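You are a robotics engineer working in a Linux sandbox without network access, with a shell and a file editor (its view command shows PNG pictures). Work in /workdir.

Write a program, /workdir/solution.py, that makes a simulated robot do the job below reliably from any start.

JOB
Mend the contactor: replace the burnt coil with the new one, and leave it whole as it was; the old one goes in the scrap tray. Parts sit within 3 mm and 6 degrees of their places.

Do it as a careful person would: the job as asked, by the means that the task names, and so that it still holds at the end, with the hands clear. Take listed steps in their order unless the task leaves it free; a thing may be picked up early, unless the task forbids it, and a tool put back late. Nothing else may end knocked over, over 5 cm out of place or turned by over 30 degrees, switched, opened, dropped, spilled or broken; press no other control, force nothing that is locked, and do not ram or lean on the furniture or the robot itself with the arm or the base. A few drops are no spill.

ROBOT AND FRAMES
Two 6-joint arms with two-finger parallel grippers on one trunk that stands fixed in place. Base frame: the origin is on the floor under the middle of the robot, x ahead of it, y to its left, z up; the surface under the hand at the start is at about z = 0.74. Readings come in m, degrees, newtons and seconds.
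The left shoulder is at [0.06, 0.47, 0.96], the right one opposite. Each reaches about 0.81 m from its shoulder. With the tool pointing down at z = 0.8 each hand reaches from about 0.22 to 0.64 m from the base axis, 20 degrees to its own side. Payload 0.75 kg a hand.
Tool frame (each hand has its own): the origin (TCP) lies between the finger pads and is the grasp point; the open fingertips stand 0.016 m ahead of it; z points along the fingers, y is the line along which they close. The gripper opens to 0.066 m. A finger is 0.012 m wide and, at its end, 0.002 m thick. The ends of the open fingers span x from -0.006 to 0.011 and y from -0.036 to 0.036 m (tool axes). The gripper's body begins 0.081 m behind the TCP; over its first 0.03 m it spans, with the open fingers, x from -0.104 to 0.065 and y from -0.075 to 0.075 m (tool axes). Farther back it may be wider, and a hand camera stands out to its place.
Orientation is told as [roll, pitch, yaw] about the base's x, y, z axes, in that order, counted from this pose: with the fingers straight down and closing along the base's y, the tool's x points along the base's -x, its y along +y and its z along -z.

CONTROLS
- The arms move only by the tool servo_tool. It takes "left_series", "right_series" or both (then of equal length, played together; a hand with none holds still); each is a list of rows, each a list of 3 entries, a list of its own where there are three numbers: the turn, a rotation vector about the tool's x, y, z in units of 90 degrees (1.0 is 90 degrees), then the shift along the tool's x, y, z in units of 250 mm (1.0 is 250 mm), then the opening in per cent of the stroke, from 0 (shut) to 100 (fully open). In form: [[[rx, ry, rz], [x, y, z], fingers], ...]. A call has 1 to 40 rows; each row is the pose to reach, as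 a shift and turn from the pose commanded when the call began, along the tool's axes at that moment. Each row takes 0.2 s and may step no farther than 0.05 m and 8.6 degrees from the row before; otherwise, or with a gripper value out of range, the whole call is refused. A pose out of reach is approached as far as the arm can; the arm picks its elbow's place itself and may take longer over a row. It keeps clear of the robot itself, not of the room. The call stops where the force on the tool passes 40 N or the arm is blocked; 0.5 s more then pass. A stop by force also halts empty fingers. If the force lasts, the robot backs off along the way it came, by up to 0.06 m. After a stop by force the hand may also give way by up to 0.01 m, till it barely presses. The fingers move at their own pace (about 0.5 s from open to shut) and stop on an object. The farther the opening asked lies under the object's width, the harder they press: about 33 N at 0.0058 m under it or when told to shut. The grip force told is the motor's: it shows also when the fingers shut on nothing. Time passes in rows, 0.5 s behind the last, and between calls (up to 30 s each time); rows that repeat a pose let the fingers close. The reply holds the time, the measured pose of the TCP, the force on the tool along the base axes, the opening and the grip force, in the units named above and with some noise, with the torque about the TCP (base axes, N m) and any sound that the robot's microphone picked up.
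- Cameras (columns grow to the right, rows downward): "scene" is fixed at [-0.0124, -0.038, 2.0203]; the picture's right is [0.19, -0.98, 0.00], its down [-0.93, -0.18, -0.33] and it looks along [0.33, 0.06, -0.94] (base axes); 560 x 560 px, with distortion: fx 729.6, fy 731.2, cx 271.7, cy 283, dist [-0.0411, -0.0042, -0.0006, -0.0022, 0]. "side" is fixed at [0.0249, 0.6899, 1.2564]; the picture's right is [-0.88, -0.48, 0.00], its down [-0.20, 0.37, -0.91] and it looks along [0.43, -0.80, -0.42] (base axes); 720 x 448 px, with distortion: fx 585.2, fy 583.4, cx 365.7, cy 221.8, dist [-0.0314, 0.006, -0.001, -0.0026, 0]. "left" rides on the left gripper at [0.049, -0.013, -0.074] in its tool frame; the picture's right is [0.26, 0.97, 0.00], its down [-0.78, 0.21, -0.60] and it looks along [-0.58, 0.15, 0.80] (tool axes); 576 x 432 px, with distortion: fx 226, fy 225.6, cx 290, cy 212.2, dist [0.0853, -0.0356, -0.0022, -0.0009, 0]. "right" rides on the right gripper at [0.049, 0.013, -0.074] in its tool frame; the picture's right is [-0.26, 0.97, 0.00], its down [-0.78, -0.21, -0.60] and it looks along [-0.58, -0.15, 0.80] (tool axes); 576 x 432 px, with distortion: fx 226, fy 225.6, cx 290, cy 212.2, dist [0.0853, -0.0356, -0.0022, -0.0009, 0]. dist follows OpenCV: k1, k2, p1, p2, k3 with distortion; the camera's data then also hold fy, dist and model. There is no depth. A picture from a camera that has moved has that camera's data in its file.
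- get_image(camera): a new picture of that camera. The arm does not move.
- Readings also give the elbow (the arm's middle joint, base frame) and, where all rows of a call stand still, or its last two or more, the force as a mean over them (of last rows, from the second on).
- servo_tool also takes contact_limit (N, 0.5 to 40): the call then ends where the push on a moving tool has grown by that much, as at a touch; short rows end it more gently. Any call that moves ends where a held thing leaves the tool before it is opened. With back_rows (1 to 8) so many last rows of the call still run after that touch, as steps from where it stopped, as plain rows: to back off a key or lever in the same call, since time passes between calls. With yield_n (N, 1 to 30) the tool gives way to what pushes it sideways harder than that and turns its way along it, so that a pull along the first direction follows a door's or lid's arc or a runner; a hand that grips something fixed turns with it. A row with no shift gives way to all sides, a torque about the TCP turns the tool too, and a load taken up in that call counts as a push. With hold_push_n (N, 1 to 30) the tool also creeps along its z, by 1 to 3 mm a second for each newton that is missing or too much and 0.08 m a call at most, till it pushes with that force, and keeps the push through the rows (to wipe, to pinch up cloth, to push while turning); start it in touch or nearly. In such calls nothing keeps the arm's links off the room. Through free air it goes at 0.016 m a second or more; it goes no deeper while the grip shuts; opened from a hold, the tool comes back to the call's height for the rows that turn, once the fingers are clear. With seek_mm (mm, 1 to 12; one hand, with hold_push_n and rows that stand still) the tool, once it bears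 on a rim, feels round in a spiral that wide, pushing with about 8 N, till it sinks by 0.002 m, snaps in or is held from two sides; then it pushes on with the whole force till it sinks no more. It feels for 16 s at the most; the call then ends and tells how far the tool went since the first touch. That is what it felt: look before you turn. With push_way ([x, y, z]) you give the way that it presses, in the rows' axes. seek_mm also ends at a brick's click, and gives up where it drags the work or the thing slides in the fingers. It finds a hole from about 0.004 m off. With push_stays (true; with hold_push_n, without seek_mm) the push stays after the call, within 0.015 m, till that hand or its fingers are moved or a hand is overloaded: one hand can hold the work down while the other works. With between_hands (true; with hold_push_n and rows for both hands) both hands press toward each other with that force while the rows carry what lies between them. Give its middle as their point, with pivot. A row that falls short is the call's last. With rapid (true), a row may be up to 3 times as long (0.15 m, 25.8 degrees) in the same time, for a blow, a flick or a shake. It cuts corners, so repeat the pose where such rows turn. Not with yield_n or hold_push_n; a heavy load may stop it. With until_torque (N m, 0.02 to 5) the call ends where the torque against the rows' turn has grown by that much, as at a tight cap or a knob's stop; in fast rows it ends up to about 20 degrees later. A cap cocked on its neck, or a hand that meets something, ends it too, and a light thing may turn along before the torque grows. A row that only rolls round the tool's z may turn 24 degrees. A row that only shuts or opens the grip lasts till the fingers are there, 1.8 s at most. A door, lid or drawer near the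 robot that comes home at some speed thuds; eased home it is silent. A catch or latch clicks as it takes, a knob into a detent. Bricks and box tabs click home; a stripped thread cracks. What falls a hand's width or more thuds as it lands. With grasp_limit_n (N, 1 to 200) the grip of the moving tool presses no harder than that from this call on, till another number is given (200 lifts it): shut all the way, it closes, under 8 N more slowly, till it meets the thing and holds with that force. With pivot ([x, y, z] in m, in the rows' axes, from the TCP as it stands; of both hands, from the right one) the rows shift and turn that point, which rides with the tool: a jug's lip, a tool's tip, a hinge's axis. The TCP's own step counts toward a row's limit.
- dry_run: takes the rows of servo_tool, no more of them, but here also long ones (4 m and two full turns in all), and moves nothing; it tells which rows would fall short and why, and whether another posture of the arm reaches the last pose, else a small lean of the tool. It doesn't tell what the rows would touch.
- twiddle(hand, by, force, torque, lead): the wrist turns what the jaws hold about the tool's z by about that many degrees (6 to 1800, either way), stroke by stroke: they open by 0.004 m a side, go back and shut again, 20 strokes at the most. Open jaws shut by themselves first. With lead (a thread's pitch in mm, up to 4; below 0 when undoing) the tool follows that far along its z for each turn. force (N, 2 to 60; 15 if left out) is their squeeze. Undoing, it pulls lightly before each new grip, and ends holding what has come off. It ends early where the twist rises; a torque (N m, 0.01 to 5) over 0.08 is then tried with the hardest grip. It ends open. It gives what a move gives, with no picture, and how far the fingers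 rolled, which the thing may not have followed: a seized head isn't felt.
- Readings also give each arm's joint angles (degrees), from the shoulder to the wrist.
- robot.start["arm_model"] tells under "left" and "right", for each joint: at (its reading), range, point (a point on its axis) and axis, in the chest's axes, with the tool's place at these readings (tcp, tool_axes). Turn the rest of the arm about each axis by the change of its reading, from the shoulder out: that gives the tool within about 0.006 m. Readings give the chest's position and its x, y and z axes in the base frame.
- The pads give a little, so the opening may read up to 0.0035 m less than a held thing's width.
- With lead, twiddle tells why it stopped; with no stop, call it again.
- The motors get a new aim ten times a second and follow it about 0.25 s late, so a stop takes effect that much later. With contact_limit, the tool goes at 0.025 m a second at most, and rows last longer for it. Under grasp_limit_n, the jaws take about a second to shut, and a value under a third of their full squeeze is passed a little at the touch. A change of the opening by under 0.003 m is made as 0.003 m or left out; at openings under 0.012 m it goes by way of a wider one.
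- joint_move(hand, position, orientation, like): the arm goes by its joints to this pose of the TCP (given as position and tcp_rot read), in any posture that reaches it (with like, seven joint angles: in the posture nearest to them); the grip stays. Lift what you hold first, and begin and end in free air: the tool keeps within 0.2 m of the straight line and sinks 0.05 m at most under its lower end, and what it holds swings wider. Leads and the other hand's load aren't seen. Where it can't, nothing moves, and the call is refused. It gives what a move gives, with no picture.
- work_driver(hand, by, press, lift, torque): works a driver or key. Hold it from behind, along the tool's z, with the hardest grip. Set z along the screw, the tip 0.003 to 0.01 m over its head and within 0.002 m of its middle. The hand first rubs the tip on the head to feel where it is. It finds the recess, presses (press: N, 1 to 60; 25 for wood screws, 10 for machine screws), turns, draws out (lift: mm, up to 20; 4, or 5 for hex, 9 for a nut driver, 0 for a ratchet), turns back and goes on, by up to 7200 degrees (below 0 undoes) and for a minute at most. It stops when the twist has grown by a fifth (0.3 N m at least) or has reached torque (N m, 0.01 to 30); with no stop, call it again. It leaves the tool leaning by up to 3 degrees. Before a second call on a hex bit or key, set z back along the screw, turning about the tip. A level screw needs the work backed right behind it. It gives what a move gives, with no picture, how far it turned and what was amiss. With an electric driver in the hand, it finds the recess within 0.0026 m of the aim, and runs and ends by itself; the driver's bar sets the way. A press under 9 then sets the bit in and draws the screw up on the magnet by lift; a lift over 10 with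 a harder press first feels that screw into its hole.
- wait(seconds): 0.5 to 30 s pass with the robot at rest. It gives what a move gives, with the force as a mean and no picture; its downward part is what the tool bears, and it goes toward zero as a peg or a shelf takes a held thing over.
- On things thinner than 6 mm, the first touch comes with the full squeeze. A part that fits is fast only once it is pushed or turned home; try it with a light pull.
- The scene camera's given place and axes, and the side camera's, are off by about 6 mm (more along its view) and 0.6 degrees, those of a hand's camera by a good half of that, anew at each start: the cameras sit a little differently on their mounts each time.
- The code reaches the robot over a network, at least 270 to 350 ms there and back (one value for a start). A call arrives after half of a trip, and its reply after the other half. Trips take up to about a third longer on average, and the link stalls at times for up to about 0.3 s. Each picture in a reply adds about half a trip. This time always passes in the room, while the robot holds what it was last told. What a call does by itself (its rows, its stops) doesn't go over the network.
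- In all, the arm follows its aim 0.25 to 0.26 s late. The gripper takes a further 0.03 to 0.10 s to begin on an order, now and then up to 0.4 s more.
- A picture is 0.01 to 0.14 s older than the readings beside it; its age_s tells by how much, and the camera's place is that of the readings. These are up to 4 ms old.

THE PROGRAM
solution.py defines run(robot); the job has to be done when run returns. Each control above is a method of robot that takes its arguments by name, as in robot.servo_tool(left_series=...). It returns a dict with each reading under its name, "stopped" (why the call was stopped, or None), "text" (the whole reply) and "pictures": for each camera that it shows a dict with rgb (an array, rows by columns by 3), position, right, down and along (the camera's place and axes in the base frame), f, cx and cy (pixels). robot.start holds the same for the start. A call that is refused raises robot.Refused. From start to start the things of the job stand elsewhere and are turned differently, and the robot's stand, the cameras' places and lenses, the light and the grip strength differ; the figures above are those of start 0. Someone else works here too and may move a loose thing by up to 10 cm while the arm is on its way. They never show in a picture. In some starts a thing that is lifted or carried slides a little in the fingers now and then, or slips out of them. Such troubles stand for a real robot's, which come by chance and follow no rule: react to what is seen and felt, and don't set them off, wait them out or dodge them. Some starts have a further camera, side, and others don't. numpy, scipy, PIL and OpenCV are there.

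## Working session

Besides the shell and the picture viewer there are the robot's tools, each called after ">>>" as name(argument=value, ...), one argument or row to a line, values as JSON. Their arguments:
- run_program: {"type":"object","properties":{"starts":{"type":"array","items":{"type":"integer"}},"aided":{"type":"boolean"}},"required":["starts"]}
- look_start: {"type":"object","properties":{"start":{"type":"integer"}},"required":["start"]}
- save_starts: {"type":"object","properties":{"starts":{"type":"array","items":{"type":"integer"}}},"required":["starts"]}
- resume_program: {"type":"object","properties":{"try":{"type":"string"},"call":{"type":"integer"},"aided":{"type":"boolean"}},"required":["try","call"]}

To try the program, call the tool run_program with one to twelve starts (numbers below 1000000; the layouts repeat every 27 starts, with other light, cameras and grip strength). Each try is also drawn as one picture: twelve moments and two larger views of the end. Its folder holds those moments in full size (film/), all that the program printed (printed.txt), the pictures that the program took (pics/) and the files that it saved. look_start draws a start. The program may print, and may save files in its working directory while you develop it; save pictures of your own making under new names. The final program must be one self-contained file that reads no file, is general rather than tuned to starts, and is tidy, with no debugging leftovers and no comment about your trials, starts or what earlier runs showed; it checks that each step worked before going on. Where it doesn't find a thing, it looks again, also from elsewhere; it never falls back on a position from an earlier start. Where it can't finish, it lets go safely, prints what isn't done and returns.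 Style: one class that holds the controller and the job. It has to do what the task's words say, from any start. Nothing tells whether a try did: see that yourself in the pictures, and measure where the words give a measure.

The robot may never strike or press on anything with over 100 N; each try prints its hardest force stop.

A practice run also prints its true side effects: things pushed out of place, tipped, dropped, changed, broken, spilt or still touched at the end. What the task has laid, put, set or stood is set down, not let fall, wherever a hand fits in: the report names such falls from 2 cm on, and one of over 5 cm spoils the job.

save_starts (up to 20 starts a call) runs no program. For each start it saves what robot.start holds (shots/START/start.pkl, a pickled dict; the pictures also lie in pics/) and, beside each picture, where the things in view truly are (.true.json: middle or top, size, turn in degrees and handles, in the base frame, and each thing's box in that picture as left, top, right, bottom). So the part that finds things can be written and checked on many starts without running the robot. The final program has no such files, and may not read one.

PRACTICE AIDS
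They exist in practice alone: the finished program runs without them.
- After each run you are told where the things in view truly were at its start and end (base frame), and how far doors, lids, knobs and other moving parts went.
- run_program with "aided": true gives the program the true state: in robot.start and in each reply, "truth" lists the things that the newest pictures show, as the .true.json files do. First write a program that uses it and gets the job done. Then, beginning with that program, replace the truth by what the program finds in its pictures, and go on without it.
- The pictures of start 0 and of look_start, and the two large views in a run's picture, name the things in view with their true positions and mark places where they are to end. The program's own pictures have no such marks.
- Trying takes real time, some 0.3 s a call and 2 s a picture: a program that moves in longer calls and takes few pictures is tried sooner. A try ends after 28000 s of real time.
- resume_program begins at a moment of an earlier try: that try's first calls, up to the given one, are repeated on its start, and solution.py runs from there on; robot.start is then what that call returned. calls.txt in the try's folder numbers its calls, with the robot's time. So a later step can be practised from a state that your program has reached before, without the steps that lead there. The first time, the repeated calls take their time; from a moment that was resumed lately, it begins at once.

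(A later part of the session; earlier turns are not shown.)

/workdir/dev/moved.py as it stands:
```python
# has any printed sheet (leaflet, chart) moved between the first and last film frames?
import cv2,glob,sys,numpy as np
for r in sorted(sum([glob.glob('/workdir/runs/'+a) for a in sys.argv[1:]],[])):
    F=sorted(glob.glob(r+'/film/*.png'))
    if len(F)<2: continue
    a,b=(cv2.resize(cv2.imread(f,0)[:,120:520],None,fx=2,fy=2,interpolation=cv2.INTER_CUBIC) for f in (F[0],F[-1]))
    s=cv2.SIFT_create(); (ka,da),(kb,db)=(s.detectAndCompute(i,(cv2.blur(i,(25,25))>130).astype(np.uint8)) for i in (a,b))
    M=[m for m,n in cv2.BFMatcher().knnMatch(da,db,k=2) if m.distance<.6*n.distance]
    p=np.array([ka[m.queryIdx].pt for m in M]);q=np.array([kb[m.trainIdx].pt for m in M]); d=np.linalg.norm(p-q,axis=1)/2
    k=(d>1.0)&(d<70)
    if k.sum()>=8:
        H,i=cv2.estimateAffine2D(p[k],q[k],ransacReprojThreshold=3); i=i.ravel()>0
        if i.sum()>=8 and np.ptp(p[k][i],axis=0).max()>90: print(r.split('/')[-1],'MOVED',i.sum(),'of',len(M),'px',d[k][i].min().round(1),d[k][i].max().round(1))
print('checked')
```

```bash
cd /workdir; python3 dev/moved.py '057*'; grep -v '^     mv\|^   fit\|mount' runs/057_start232/log.txt | cut -c1-230 | sed -n '1,110p'
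```

```text
057_start222 MOVED 9 of 814 px 17.6 42.7
checked
  t=8 p0 SEARCH base 0.68/523 [392.69  57.17] up=[0. 0. 1.]; 0.36/429 [ 626.69 -115.39] up=[0. 0. 1.]; 0.10/306 [ 344.12 -255.47] up=[0. 0. 1.];
  t=8 p0 SEARCH tray 0.75/243 [ 365.44 -101.71] up=[0. 0. 1.]; 0.11/248 [ 322.53 -159.97] up=[0. 0. 1.];
  t=8 p0 SEARCH new coil 0.89/151 [ 309.73 -211.27] up=[0. 0. 1.]; 0.89/151 [ 309.74 -211.27] up=[0. 0. 1.]; 0.89/151 [ 309.73 -211.27] up=[0. 0. 1.];
t=8 call 3 p1 PLAN cover->aside left via=aside up=[0. 0. 1.]>[0. 0. 1.] from [392.7   56.25 822.15] lean 5 span 0.521 roll 41 to [380.01 239.08 770.15] lean 5 span 0.385 roll 61
  t=35 descend touch=False e=[ 1.03 -2.19  2.86] F=[1.0, -0.4, 5.4]
  t=41 call 19 HEARD pop STOP None F=[3.4, -1.5, -1.9] w=55.2
  t=41 grip 55.2 F=[3.4, -1.5, -1.9] skew=[0.3  0.07 0.17] off=[-1.28 15.76  2.86] bias=[ 1.69 -0.11 -0.02 -4.9   2.07 -1.21]
  t=51 descend touch=True e=[-0.27  0.39 23.93] F=[-8.4, 7.6, 18.7]
t=56 call 30 p5 PLAN carrier->aside left via=aside up=[0. 0. 1.]>[0. 0. 1.] from [392.68  57.84 817.16] lean 10 span 0.506 roll 45 to [479.99 260.66 764.16] lean 10 span 0.455 roll 75
  t=69 descend touch=False e=[-0.27  0.09  0.61] F=[-1.8, 2.6, 4.6]
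  t=71 grip 31.5 F=[2.5, -2.3, 6.2] skew=[-0.03  0.13  0.08] off=[-0.76 16.47  2.74] bias=[ 1.67 -0.11 -0.02 -4.96  2.05 -1.24]
  t=75 p7 grip moved [-1.33  0.1   0.96] [-0.23 -0.25  0.07]
  t=80 descend touch=True e=[ 0.76 -0.07 23.92] F=[-3.0, 2.3, 11.0]
t=86 call 50 p9 PLAN armature->aside left via=aside up=[0. 0. 1.]>[0. 0. 1.] from [392.68  57.84 810.26] lean 10 span 0.505 roll 45 to [299.99 200.66 764.16] lean 10 span 0.335 roll 58
  t=98 descend touch=False e=[-0.42 -0.56  1.2 ] F=[-5.5, 9.0, 4.7]
  t=99 grip 19.5 F=[-12.1, 16.5, 2.3] skew=[ 0.11 -0.01  0.14] off=[-0.96 16.5   1.19] bias=[ 1.67 -0.1  -0.04 -4.97  2.08 -1.3 ]
  t=103 p11 grip moved [-0.67  0.35  2.21] [-0.    0.4   0.13]
  t=109 descend touch=True e=[ 2.56 -0.79 23.03] F=[-1.1, 5.6, 19.9]
t=114 call 70 p13 PLAN burnt coil->tray right via=tray up=[0. 0. 1.]>[0. 0. 1.] from [392.75  50.34 780.84] lean 30 span 0.537 roll -60 to [ 358.65 -102.5   772.84] lean 30 span 0.408 roll 98
  t=142 descend touch=False e=[-0.05  0.47  2.3 ] F=[1.3, -0.5, 5.0]
  t=144 grip 47.7 F=[-14.1, -16.3, 5.1] skew=[ 0.04  0.01 -0.06] off=[-4.11  6.77  1.59] bias=[ 0.03 -0.03 -0.02  1.81 -0.31  3.31]
  t=158 descend touch=True e=[ 0.17  0.57 23.41] F=[-7.0, -7.1, 13.6]
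t=164 call 97 p17 PLAN new coil->seat right via=seat up=[0. 0. 1.]>[0. 0. 1.] from [ 309.51 -204.44  768.84] lean 30 span 0.441 roll 151 to [392.75  50.34 780.84] lean 30 span 0.537 roll -62
  t=182 descend touch=False e=[-0.05 -0.55  0.52] F=[-2.3, -1.9, 5.7]
  t=183 grip 47.7 F=[-0.4, -0.4, 6.8] skew=[-0.05 -0.66 -0.07] off=[-4.01  6.29  1.3 ] bias=[ 0.03 -0.03 -0.02  1.81 -0.31  3.31]
  t=204 p21 entered [ 0.08 -1.85 33.27] [-0.1   0.38 -0.11]
  t=210 descend touch=True e=[ 1.6   0.59 41.21] F=[-20.7, -27.4, 11.8]
  t=217 descend touch=True e=[ 1.63  0.77 41.72] F=[-3.9, -6.5, 9.7]
  t=223 descend touch=True e=[ 0.94  0.08 40.32] F=[-7.3, -12.5, 17.1]
  t=234 descend touch=True e=[ 0.87 -0.17  9.44] F=[-12.0, -16.0, 12.4]
  t=234 sunk True [ 0.53 -0.16  1.45] [0.04 0.6  0.24]
  t=240 SEATED? new coil [0.27 0.39 0.29] [ 0.01 -0.    0.18]
t=240 call 144 p23 PLAN armature->seat left via=seat up=[0. 0. 1.]>[0. 0. 1.] from [303.05 199.98 764.16] lean 10 span 0.338 roll 57 to [392.68  57.84 810.26] lean 10 span 0.505 roll 45
  t=260 descend touch=False e=[-1.14  0.86 -0.77] F=[-4.1, 3.8, 5.6]
  t=265 grip 19.5 F=[-2.8, 2.0, 5.5] skew=[-0.34 -0.72 -0.06] off=[-0.9  16.65  3.44] bias=[ 1.67 -0.1  -0.04 -4.97  2.08 -1.3 ]
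  t=277 p27 entered [0.08 0.09 7.91] [0.32 0.41 0.08]
  t=281 descend touch=True e=[ 0.41 -1.23  8.37] F=[-4.6, 7.9, 14.0]
  t=281 sunk True [ 0.28 -1.13  0.37] [0.27 0.3  0.09]
  t=286 SEATED? armature [ 0.5  -0.37  0.07] [-0.    0.    0.11]
t=286 call 174 p29 PLAN carrier->seat left via=seat up=[ 0. -0.  1.]>[0. 0. 1.] from [480.79 261.49 764.16] lean 10 span 0.455 roll 75 to [392.68  57.84 817.16] lean 10 span 0.506 roll 45
  t=297 descend touch=True e=[ 1.38 -1.74 25.74] F=[-8.1, 5.9, 11.5]
Trouble: the carrier does not let the fingers down beside it.
  t=308 p31 SEARCH carrier 0.59/124 [476.77 261.93] up=[0. 0. 1.]; 0.59/124 [477.13 261.74] up=[0. 0. 1.];
  t=313 p32 SEARCH carrier 0.68/306 [478.63 265.88] up=[0. 0. 1.]; 0.68/306 [478.62 265.84] up=[0. 0. 1.]; 0.43/304 [479.08 244.8 ] up=[0. 0. 1.];
  t=320 p33 SEARCH carrier 0.68/359 [475.03 265.6 ] up=[0. 0. 1.]; 0.68/350 [478.56 265.62] up=[0. 0. 1.]; 0.67/360 [475.02 265.6 ] up=[0. 0. 1.];
  t=328 p34 SEARCH carrier 0.73/347 [478.85 265.48] up=[0. 0. 1.]; 0.72/357 [474.93 265.44] up=[0. 0. 1.]; 0.72/347 [478.87 265.46] up=[0. 0. 1.];
t=328 call 193 p35 PLAN carrier->seat left via=seat up=[0. 0. 1.]>[0. 0. 1.] from [478.83 266.14 764.16] lean 10 span 0.451 roll 74 to [392.68  57.84 817.16] lean 10 span 0.506 roll 44
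  t=342 descend touch=True e=[ 2.97 -1.02 25.94] F=[-14.8, 10.9, 14.7]
Trouble: the carrier does not let the fingers down beside it.
  t=352 p37 SEARCH carrier 0.54/122 [476.56 262.17] up=[0. 0. 1.]; 0.53/124 [476.82 261.88] up=[0. 0. 1.];
  t=358 p38 SEARCH carrier 0.64/346 [477.92 265.67] up=[0. 0. 1.]; 0.60/338 [481.79 265.62] up=[0. 0. 1.]; 0.59/338 [481.82 265.62] up=[0. 0. 1.];
  t=366 p39 SEARCH carrier 0.65/350 [480.89 265.52] up=[0. 0. 1.]; 0.65/350 [480.89 265.51] up=[0. 0. 1.]; 0.65/349 [480.91 265.52] up=[0. 0. 1.];
  t=374 p40 SEARCH carrier 0.64/347 [478.12 265.49] up=[0. 0. 1.]; 0.63/341 [481.36 265.47] up=[0. 0. 1.]; 0.63/341 [481.36 265.48] up=[0. 0. 1.];
  t=408 p42 SEARCH carrier 0.69/353 [478.38 265.5 ] up=[0. 0. 1.]; 0.68/353 [478.38 265.47] up=[0. 0. 1.]; 0.65/347 [480.83 265.5 ] up=[0. 0. 1.];
  t=408 p42 PERCH carrier [480.83 260.72 750.  ] 0.69
t=408 call 214 p43 PLAN carrier->seat left via=seat up=[0. 0. 1.]>[0. 0. 1.] from [478.37 266.17 764.16] lean 10 span 0.451 roll 74 to [392.68  57.84 817.16] lean 10 span 0.506 roll 44
  t=425 descend touch=True e=[ 1.72 -1.65 25.52] F=[2.7, 1.2, 15.0]
Trouble: the carrier does not let the fingers down beside it.
  t=436 p45 SEARCH carrier 0.56/123 [475.15 261.92] up=[0. 0. 1.]; 0.55/123 [475.1  261.81] up=[0. 0. 1.];
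  t=441 p46 SEARCH carrier 0.64/347 [478.18 265.51] up=[0. 0. 1.]; 0.64/347 [478.18 265.53] up=[0. 0. 1.]; 0.64/347 [478.17 265.49] up=[0. 0. 1.];
  t=448 p47 SEARCH carrier 0.69/357 [478.41 265.62] up=[0. 0. 1.]; 0.69/357 [478.44 265.59] up=[0. 0. 1.]; 0.69/357 [478.4  265.61] up=[0. 0. 1.];
  t=455 p48 SEARCH carrier 0.64/342 [478.18 265.4 ] up=[0. 0. 1.]; 0.64/342 [478.2 265.4] up=[0. 0. 1.]; 0.64/342 [478.2  265.37] up=[0. 0. 1.];
t=455 call 234 p49 PLAN carrier->seat left via=seat up=[0. 0. 1.]>[0. 0. 1.] from [478.4  266.29 764.16] lean 10 span 0.451 roll 74 to [392.68  57.84 817.16] lean 10 span 0.506 roll 44
  t=470 descend touch=True e=[ 1.77 -0.91 26.02] F=[-17.0, 8.8, 15.3]
Trouble: the carrier does not let the fingers down beside it.
  t=480 p51 SEARCH carrier 0.55/124 [476.64 261.39] up=[0. 0. 1.]; 0.54/124 [476.62 261.38] up=[0. 0. 1.];
  t=485 p52 SEARCH carrier 0.53/355 [476.96 265.57] up=[0. 0. 1.]; 0.53/355 [476.98 265.58] up=[0. 0. 1.]; 0.52/355 [476.97 265.56] up=[0. 0. 1.];
  t=492 p53 SEARCH carrier 0.54/356 [481.42 265.6 ] up=[0. 0. 1.]; 0.54/344 [486.16 265.6 ] up=[0. 0. 1.]; 0.25/190 [466.35 252.2 ] up=[0. 1. 0.];
  t=500 p54 SEARCH carrier 0.52/348 [477.18 265.38] up=[0. 0. 1.]; 0.52/348 [477.21 265.39] up=[0. 0. 1.]; 0.51/348 [477.22 265.35] up=[0. 0. 1.];
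  t=508 p55 PERCH carrier [480.61 260.61 750.  ] 0.00
  t=536 p56 PERCH carrier [392.69  57.17 803.  ] 0.00
  t=556 p57 SEARCH carrier 0.65/24 [ 366.35 -130.31] up=[1. 0. 0.]; 0.38/130 [476.42 261.99] up=[0. 0. 1.]; 0.28/63 [395.65 -39.31] up=[-1.  0.  0.]; 0.24/77 [487.79 247.32] up=[ 0. -1.  0.];
  t=566 p58 SEARCH carrier 0.38/222 [479.23 242.07] up=[0. 0. 1.]; 0.38/223 [479.19 242.  ] up=[0. 0. 1.]; 0.38/222 [479.4  242.14] up=[0. 0. 1.]; 0.20/74 [368.39 -81.9 ] up=[0. 0. 1.];
  t=579 p59 SEARCH carrier 0.27/99 [494.69 270.52] up=[0. 0. 1.];
  t=584 p60 SEARCH carrier 0.55/328 [477.19 265.48] up=[0. 0. 1.]; 0.55/328 [477.15 265.47] up=[0. 0. 1.]; 0.55/328 [477.19 265.46] up=[0. 0. 1.];
t=584 call 263 p61 PLAN carrier->seat left via=seat up=[0. 0. 1.]>[0. 0. 1.] from [477.19 266.15 764.16] lean 10 span 0.450 roll 75 to [392.68  57.84 817.16] lean 10 span 0.506 roll 44
  t=600 descend touch=True e=[ 0.77 -0.99 26.55] F=[-9.3, 6.6, 17.9]
Trouble: the carrier does not let the fingers down beside it.
  t=611 p63 SEARCH carrier 0.57/124 [479.39 260.58] up=[0. 0. 1.]; 0.57/124 [479.39 260.42] up=[0. 0. 1.];
  t=616 p64 SEARCH carrier 0.56/365 [475.41 264.76] up=[0. 0. 1.]; 0.55/354 [480.18 264.76] up=[0. 0. 1.]; 0.36/202 [480.04 278.19] up=[ 0.  0. -1.];
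  t=623 p65 SEARCH carrier 0.55/369 [475.34 264.81] up=[0. 0. 1.]; 0.53/358 [479.92 264.79] up=[0. 0. 1.]; 0.51/333 [490.43 264.68] up=[0. 0. 1.];
  t=630 p66 SEARCH carrier 0.56/357 [475.55 264.95] up=[0. 0. 1.]; 0.54/346 [480.36 265.  ] up=[0. 0. 1.]; 0.54/346 [480.38 265.02] up=[0. 0. 1.];
  t=658 p68 SEARCH carrier 0.56/359 [474.61 264.62] up=[0. 0. 1.]; 0.56/359 [474.66 264.63] up=[0. 0. 1.]; 0.55/343 [481.63 264.58] up=[0. 0. 1.];
  t=658 p68 PERCH carrier [483.75 259.91 750.  ] 0.56
  t=666 p69 PERCH carrier [392.69  57.17 803.  ] 0.00
  t=687 p70 SEARCH carrier 0.66/17 [ 367.41 -131.55] up=[1. 0. 0.]; 0.33/61 [395.44 -40.01] up=[-1.  0.  0.]; 0.26/83 [491.2 246.5] up=[ 0. -1.  0.]; 0.22/80 [507.45 256.94] up=[ 0. -1.  0.];
t=687 call 290 p71 PLAN carrier->seat left via=seat up=[0. 0. 1.]>[0. 0. 1.] from [475.55 265.62 764.16] lean 10 span 0.449 roll 75 to [392.68  57.84 817.16] lean 10 span 0.506 roll 44
Trouble: the carrier does not lie as was thought.
t=709 call 302 p75 PLAN carrier->seat left via=seat up=[ 0. -0.  1.]>[0. 0. 1.] from [497.03 257.69 764.16] lean 10 span 0.472 roll 75 to [392.68  57.84 817.16] lean 10 span 0.506 roll 44
  t=714 descend touch=True e=[-0.32 -1.16 25.58] F=[-16.1, 9.7, 19.3]
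Trouble: the carrier does not let the fingers down beside it.
  t=725 p77 SEARCH carrier 0.55/123 [497.74 257.57] up=[0. 0. 1.]; 0.53/123 [497.67 257.35] up=[0. 0. 1.];
  t=730 p78 SEARCH carrier 0.56/350 [496.6  261.72] up=[0. 0. 1.]; 0.51/335 [501.5  261.68] up=[0. 0. 1.]; 0.51/335 [501.49 261.7 ] up=[0. 0. 1.];
  t=737 p79 SEARCH carrier 0.61/314 [499.72 261.3 ] up=[0. 0. 1.]; 0.61/314 [499.79 261.26] up=[0. 0. 1.]; 0.60/313 [499.82 261.29] up=[0. 0. 1.];
  t=746 p80 SEARCH carrier 0.53/345 [496.35 261.57] up=[0. 0. 1.]; 0.51/333 [501.2  261.55] up=[0. 0. 1.]; 0.51/333 [501.17 261.55] up=[0. 0. 1.];
  t=772 p82 SEARCH carrier 0.56/311 [500.59 261.82] up=[0. 0. 1.]; 0.56/304 [500.54 261.87] up=[0. 0. 1.]; 0.55/297 [500.54 261.94] up=[0. 0. 1.];
  t=772 p82 PERCH carrier [501.03 257.36 750.  ] 0.56
  t=784 p83 PERCH carrier [392.69  57.17 803.  ] 0.00
t=784 call 325 p84 PLAN carrier->seat left via=seat up=[0. 0. 1.]>[0. 0. 1.] from [499.72 261.96 764.16] lean 10 span 0.473 roll 74 to [392.68  57.84 817.16] lean 10 span 0.506 roll 44
  t=809 descend touch=True e=[ 0.85 -1.09 25.78] F=[-6.7, 4.3, 15.3]
Trouble: the carrier does not let the fingers down beside it.
  t=820 p86 SEARCH carrier 0.58/121 [502.57 256.99] up=[0. 0. 1.]; 0.37/125 [499.46 257.48] up=[0. 0. 1.];
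  t=825 p87 SEARCH carrier 0.57/347 [500.92 260.82] up=[0. 0. 1.]; 0.57/346 [500.97 260.84] up=[0. 0. 1.]; 0.53/335 [505.72 260.81] up=[0. 0. 1.];
  t=836 p88 SEARCH carrier 0.54/336 [505.39 260.78] up=[0. 0. 1.]; 0.54/336 [505.39 260.79] up=[0. 0. 1.]; 0.54/336 [505.41 260.78] up=[0. 0. 1.];
  t=848 p89 SEARCH carrier 0.55/306 [501.66 260.57] up=[0. 0. 1.]; 0.55/306 [501.69 260.58] up=[0. 0. 1.]; 0.39/303 [501.67 239.59] up=[0. 0. 1.];
  t=879 p91 SEARCH carrier 0.61/300 [505.25 260.99] up=[0. 0. 1.]; 0.61/300 [505.26 261.02] up=[0. 0. 1.]; 0.40/191 [505.15 261.62] up=[ 0.  0. -1.];
  t=879 p91 PERCH carrier [502.87 256.94 750.  ] 0.61
  t=892 p92 PERCH carrier [392.69  57.17 803.  ] 0.00
t=892 call 348 p93 PLAN carrier->seat left via=seat up=[0. 0. 1.]>[0. 0. 1.] from [505.25 261.66 764.16] lean 10 span 0.478 roll 75 to [392.68  57.84 817.16] lean 10 span 0.506 roll 44
  t=917 descend touch=True e=[ 1.11 -0.44 25.68] F=[-13.2, 8.8, 15.5]
```

View /workdir/runs/057_start232/film.png

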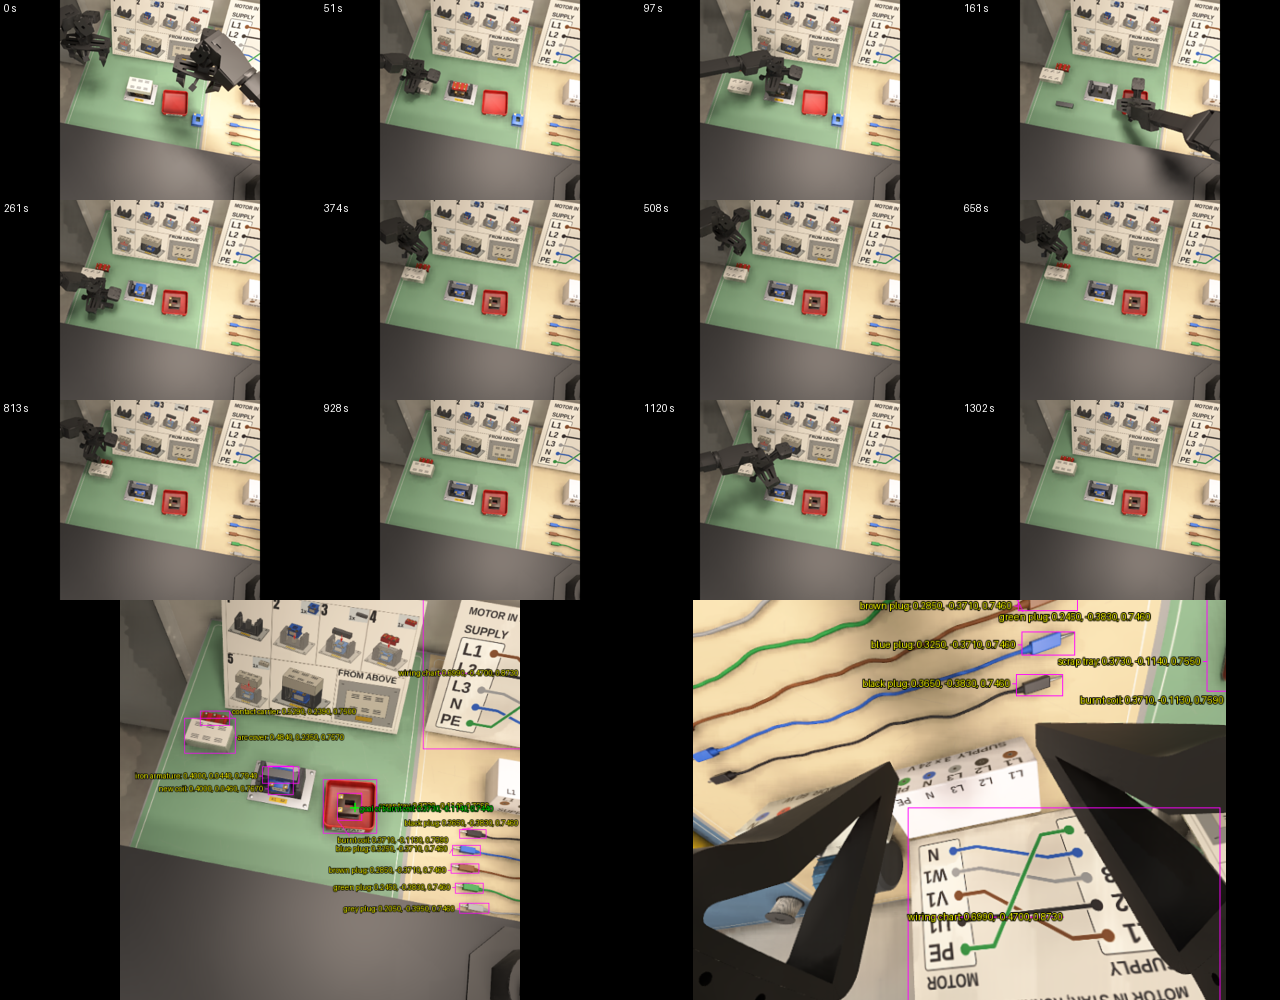

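```bash
cd /workdir; for p in "does not let the fingers down" "can't be taken as it lies" "is not between the fingers" "no room"; do echo "== $p"; grep -c "$p" runs/0[2-5]*/log.txt | grep -v ':0' | sed 's/runs.//; s/.log.txt//' | tr '\n' ' '; echo; done; echo; grep -l "Not done" runs/0[2-5]*/log.txt | while read f; do echo "$f: $(grep Trouble $f | sort | uniq -c | sort -rn | head -2 | cut -c5-80 | tr '\n' '|')"; done; sed -n 1,75p src/a_geometry.py | grep -n "^def \|^[A-Z]" ; cat dev/st.py
```

```text
== does not let the fingers down
023_start69:1 036_start120:11 042_start154:2 049_start165:1 057_start232:11 
== can't be taken as it lies
020_start43:12 023_start69:7 039_start121:1 042_start160:4 047_start165:12 
== is not between the fingers
021_start43:1 042_start160:2 044_start160:1 045_start154:1 052_start202:2 053_start211:11 
== no room
033_start101:23 

runs/020_start43/log.txt:  12 Trouble: the armature can't be taken as it lies.|  1 Trouble: the armature left the fingers.|
runs/028_start79/log.txt:  12 Trouble: the contactor is not where it was expected.|  1 Trouble: the cover left the fingers.|
runs/033_start101/log.txt:  23 Trouble: there is no room to set down the armature.|  1 Trouble: stopped in row 12 (left hand): the force on the tool passed its|
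runs/036_start120/log.txt:  11 Trouble: the cover does not let the fingers down beside it.|  1 Trouble: the cover left the fingers.|
runs/036_start121/log.txt:  11 Trouble: the burnt coil was not found.|  1 Trouble: the burnt coil left the fingers.|
runs/038_start121/log.txt:  36 Trouble: Can't get local object 'run.<locals>.<lambda>'.|
runs/039_start121/log.txt:   8 Trouble: the burnt coil was not found.|  2 Trouble: the burnt coil is not where it was expected.|
runs/042_start154/log.txt:   9 Trouble: the carrier is not where it was expected.|  2 Trouble: the carrier does not let the fingers down beside it.|
runs/042_start157/log.txt:   3 Trouble: the burnt coil was not found.|  1 Trouble: the burnt coil left the fingers.|
runs/042_start160/log.txt:   5 Trouble: the armature is not where it was expected.|  4 Trouble: the armature can't be taken as it lies.|
runs/044_start160/log.txt:   8 Trouble: the armature is not where it was expected.|  1 Trouble: the armature left the fingers.|
runs/047_start165/log.txt:  12 Trouble: the cover can't be taken as it lies.|
runs/047_start174/log.txt:   4 Trouble: the burnt coil was not found.|  1 Trouble: the burnt coil left the fingers.|
runs/049_start165/log.txt:   9 Trouble: the new coil does not lie as was thought.|  1 Trouble: the new coil left the fingers.|
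runs/049_start180/log.txt:  12 Trouble: the contactor is not where it was expected.|
runs/053_start211/log.txt:  11 Trouble: the cover is not between the fingers.|  1 Trouble: the cover is not where it was expected.|
runs/055_start211/log.txt:  12 Trouble: 'right'.|
runs/057_start232/log.txt:  11 Trouble: the carrier does not let the fingers down beside it.|  1 Trouble: the carrier does not lie as was thought.|
3:Every thing is known as a set of coloured boxes. The scene camera finds the things, and the hand
5:Lengths are in metres and angles in radians, except in the tables of shapes (millimetres).
15:MM, DEG = 0.001, np.pi / 180
16:TABLE = 0.74
17:UP = np.array([0.0, 0.0, 1.0])
22:def pose(rotvec=(0, 0, 0), position=(0, 0, 0)):
31:def turn(axis, angle):
35:def shift(position):
39:def raised(at, height, way=UP):
43:def about(point, rotvec):
48:def inverse(at):
52:def apply(at, points):
56:def rotvec_of(at):
60:def angle_between(a, b):
64:def norm(vectors):
70:COLOURS = dict(mat=(135, 175, 135), shade=(62, 90, 62), steel=(205, 200, 200), pale=(190, 182, 168),
74:TONES = {name: np.sqrt(np.array(rgb, np.float32) + 8) for name, rgb in COLOURS.items()}
exec(open('/workdir/dev/rec.py').read())
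import zlib
def state(run,call=None,k=0):
    R=Rec(run); call=[c for c,v in R.states.items() if v[0]=='advance'][k] if call is None else call
    S=pickle.loads(zlib.decompress(R.states[call][2]))
    m=Mender.__new__(Mender); vars(m).update(S['rest']); m.arms=[SimpleNamespace(**a) for a in S['arms']]
    m.reading=R.log[call-1][2] if call else R.start
    return R,m,S['args']
```

```bash
cd /workdir; sed -n 1,30p src/a_geometry.py; sed -n 225,298p src/b_vision.py
```

```text
"""Mend a contactor: open it, swap its burnt coil for the new one and close it again.

Every thing is known as a set of coloured boxes. The scene camera finds the things, and the hand
cameras fit their edges to a fraction of a millimetre for each grasp and each insertion.
Lengths are in metres and angles in radians, except in the tables of shapes (millimetres).
"""
from contextlib import suppress
from operator import itemgetter
from types import SimpleNamespace

import cv2
import numpy as np
from scipy.spatial.transform import Rotation

MM, DEG = 0.001, np.pi / 180
TABLE = 0.74
UP = np.array([0.0, 0.0, 1.0])


# ---------------------------------------------------------------- poses (4 x 4, or stacks of them)

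def pose(rotvec=(0, 0, 0), position=(0, 0, 0)):
    rotvec, position = np.broadcast_arrays(np.array(rotvec, float), np.array(position, float))
    out = np.zeros(rotvec.shape[:-1] + (4, 4))
    turns = Rotation.from_rotvec(rotvec.reshape(-1, 3).copy()).as_matrix()
    out[..., :3, :3] = turns.reshape(rotvec.shape + (3,))
    out[..., :3, 3], out[..., 3, 3] = position, 1
    return out


    return found


def best_of(fits, handicaps, least):
    """The fit that scores highest after its handicap; None if its own score is under the least."""
    merits = [found.score - handicap if found else 0 for found, handicap in zip(fits, handicaps)]
    found = fits[np.argmax(merits)]
    return found if found and found.score > least else None


def yellowness(tones):
    return (tones[..., :2].mean(-1) - tones[..., 2]) / tones.mean(-1)


def likeliest(view, guesses, others):
    """Of guesses that differ only in their brass marks, the one that shows them; in doubt the first."""
    eye, votes = view.camera[:3, 3], 4.0 * (np.arange(len(guesses)) == 0)
    for index, guess in enumerate(guesses):
        for name, at in guess.items():
            marks = apply(at, BODIES[name].marks)
            pixels = project(view, marks)
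            seen = in_sight(view, pixels) & (trace(eye, marks - eye, {**others, **guess})[0] > 0.997)
            facing = (eye - marks) @ at[:3, 2] > 0.12 * norm(eye - marks)
            column, row = pixels[seen & facing].round().astype(int).T
            limit = (yellowness(TONES["brass"]) + yellowness(BODIES[name].tones[0, 0])) / 2
            votes[index] += np.where(yellowness(view.tone[row, column]) > limit, 0.7, -0.3).sum()
    return guesses[votes.argmax()]


def colour_map(view):
    """The name of the nearest known colour at each pixel, whatever its shading."""
    tone = cv2.GaussianBlur(view.tone, (0, 0), 0.7)
    misses = []
    for known in TONES.values():
        shade = tone @ known / (known @ known)
        misses.append(norm(tone - shade[..., None] * known) + 4 * np.maximum(np.abs(shade - 1) - 0.1, 0))
    return np.array(list(TONES))[np.argmin(misses, 0)]


def silhouette(view, things, margin):
    """The pixels that the things cover, and those within the margin of them."""
    mask = np.zeros(view.free.shape, np.uint8)
    for name, at in things.items():
        for box in corners(BODIES[name].low, BODIES[name].high):
            fill_hull(mask, project(view, apply(at, box)), 1)
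    return cv2.dilate(mask, np.ones((2 * margin + 1,) * 2, np.uint8)) > 0


def wears_its_colours(view, colours, name, things):
    """Whether the view shows enough of a thing's colours where it was fitted."""
    shown = colours[silhouette(view, things, 0) & (view.free > 0)]
    return np.isin(shown, BODIES[name].colours).sum() > 0.25 * len(shown)


def sightings(view, colours, name, others, count):
    """Places on the table where the view shows the thing's colours in the midst of bare table."""
    shape = BODIES[name]
    like = np.isin(colours, shape.colours) & ~silhouette(view, others, 1) & (view.free > 0)
    distance = norm(ground_point(view, view.centre, TABLE) - view.camera[:3, 3])
    size = np.sqrt(shape.half[0] * shape.half[1]) * view.focal[0] / distance
    inner, outer = (cv2.GaussianBlur(like.astype(np.float32), (0, 0), k * size) for k in (0.6, 1.6))
    bare = np.isin(colours, ("mat", "shade")) + 0.3 * (colours == "beige")
    around = cv2.GaussianBlur(bare.astype(np.float32), (0, 0), 1.6 * size)
    appeal = (inner - outer) * around
    places = []
    for _ in range(count):
        _, top, _, pixel = cv2.minMaxLoc(appeal)
        if top < 0.01:
            break
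        places.append(ground_point(view, pixel, TABLE + 1.5 * shape.half[2]) * [1, 1, 0] + TABLE * UP)
        cv2.circle(appeal, pixel, int(1.5 * size), 0, -1)
    return places
```

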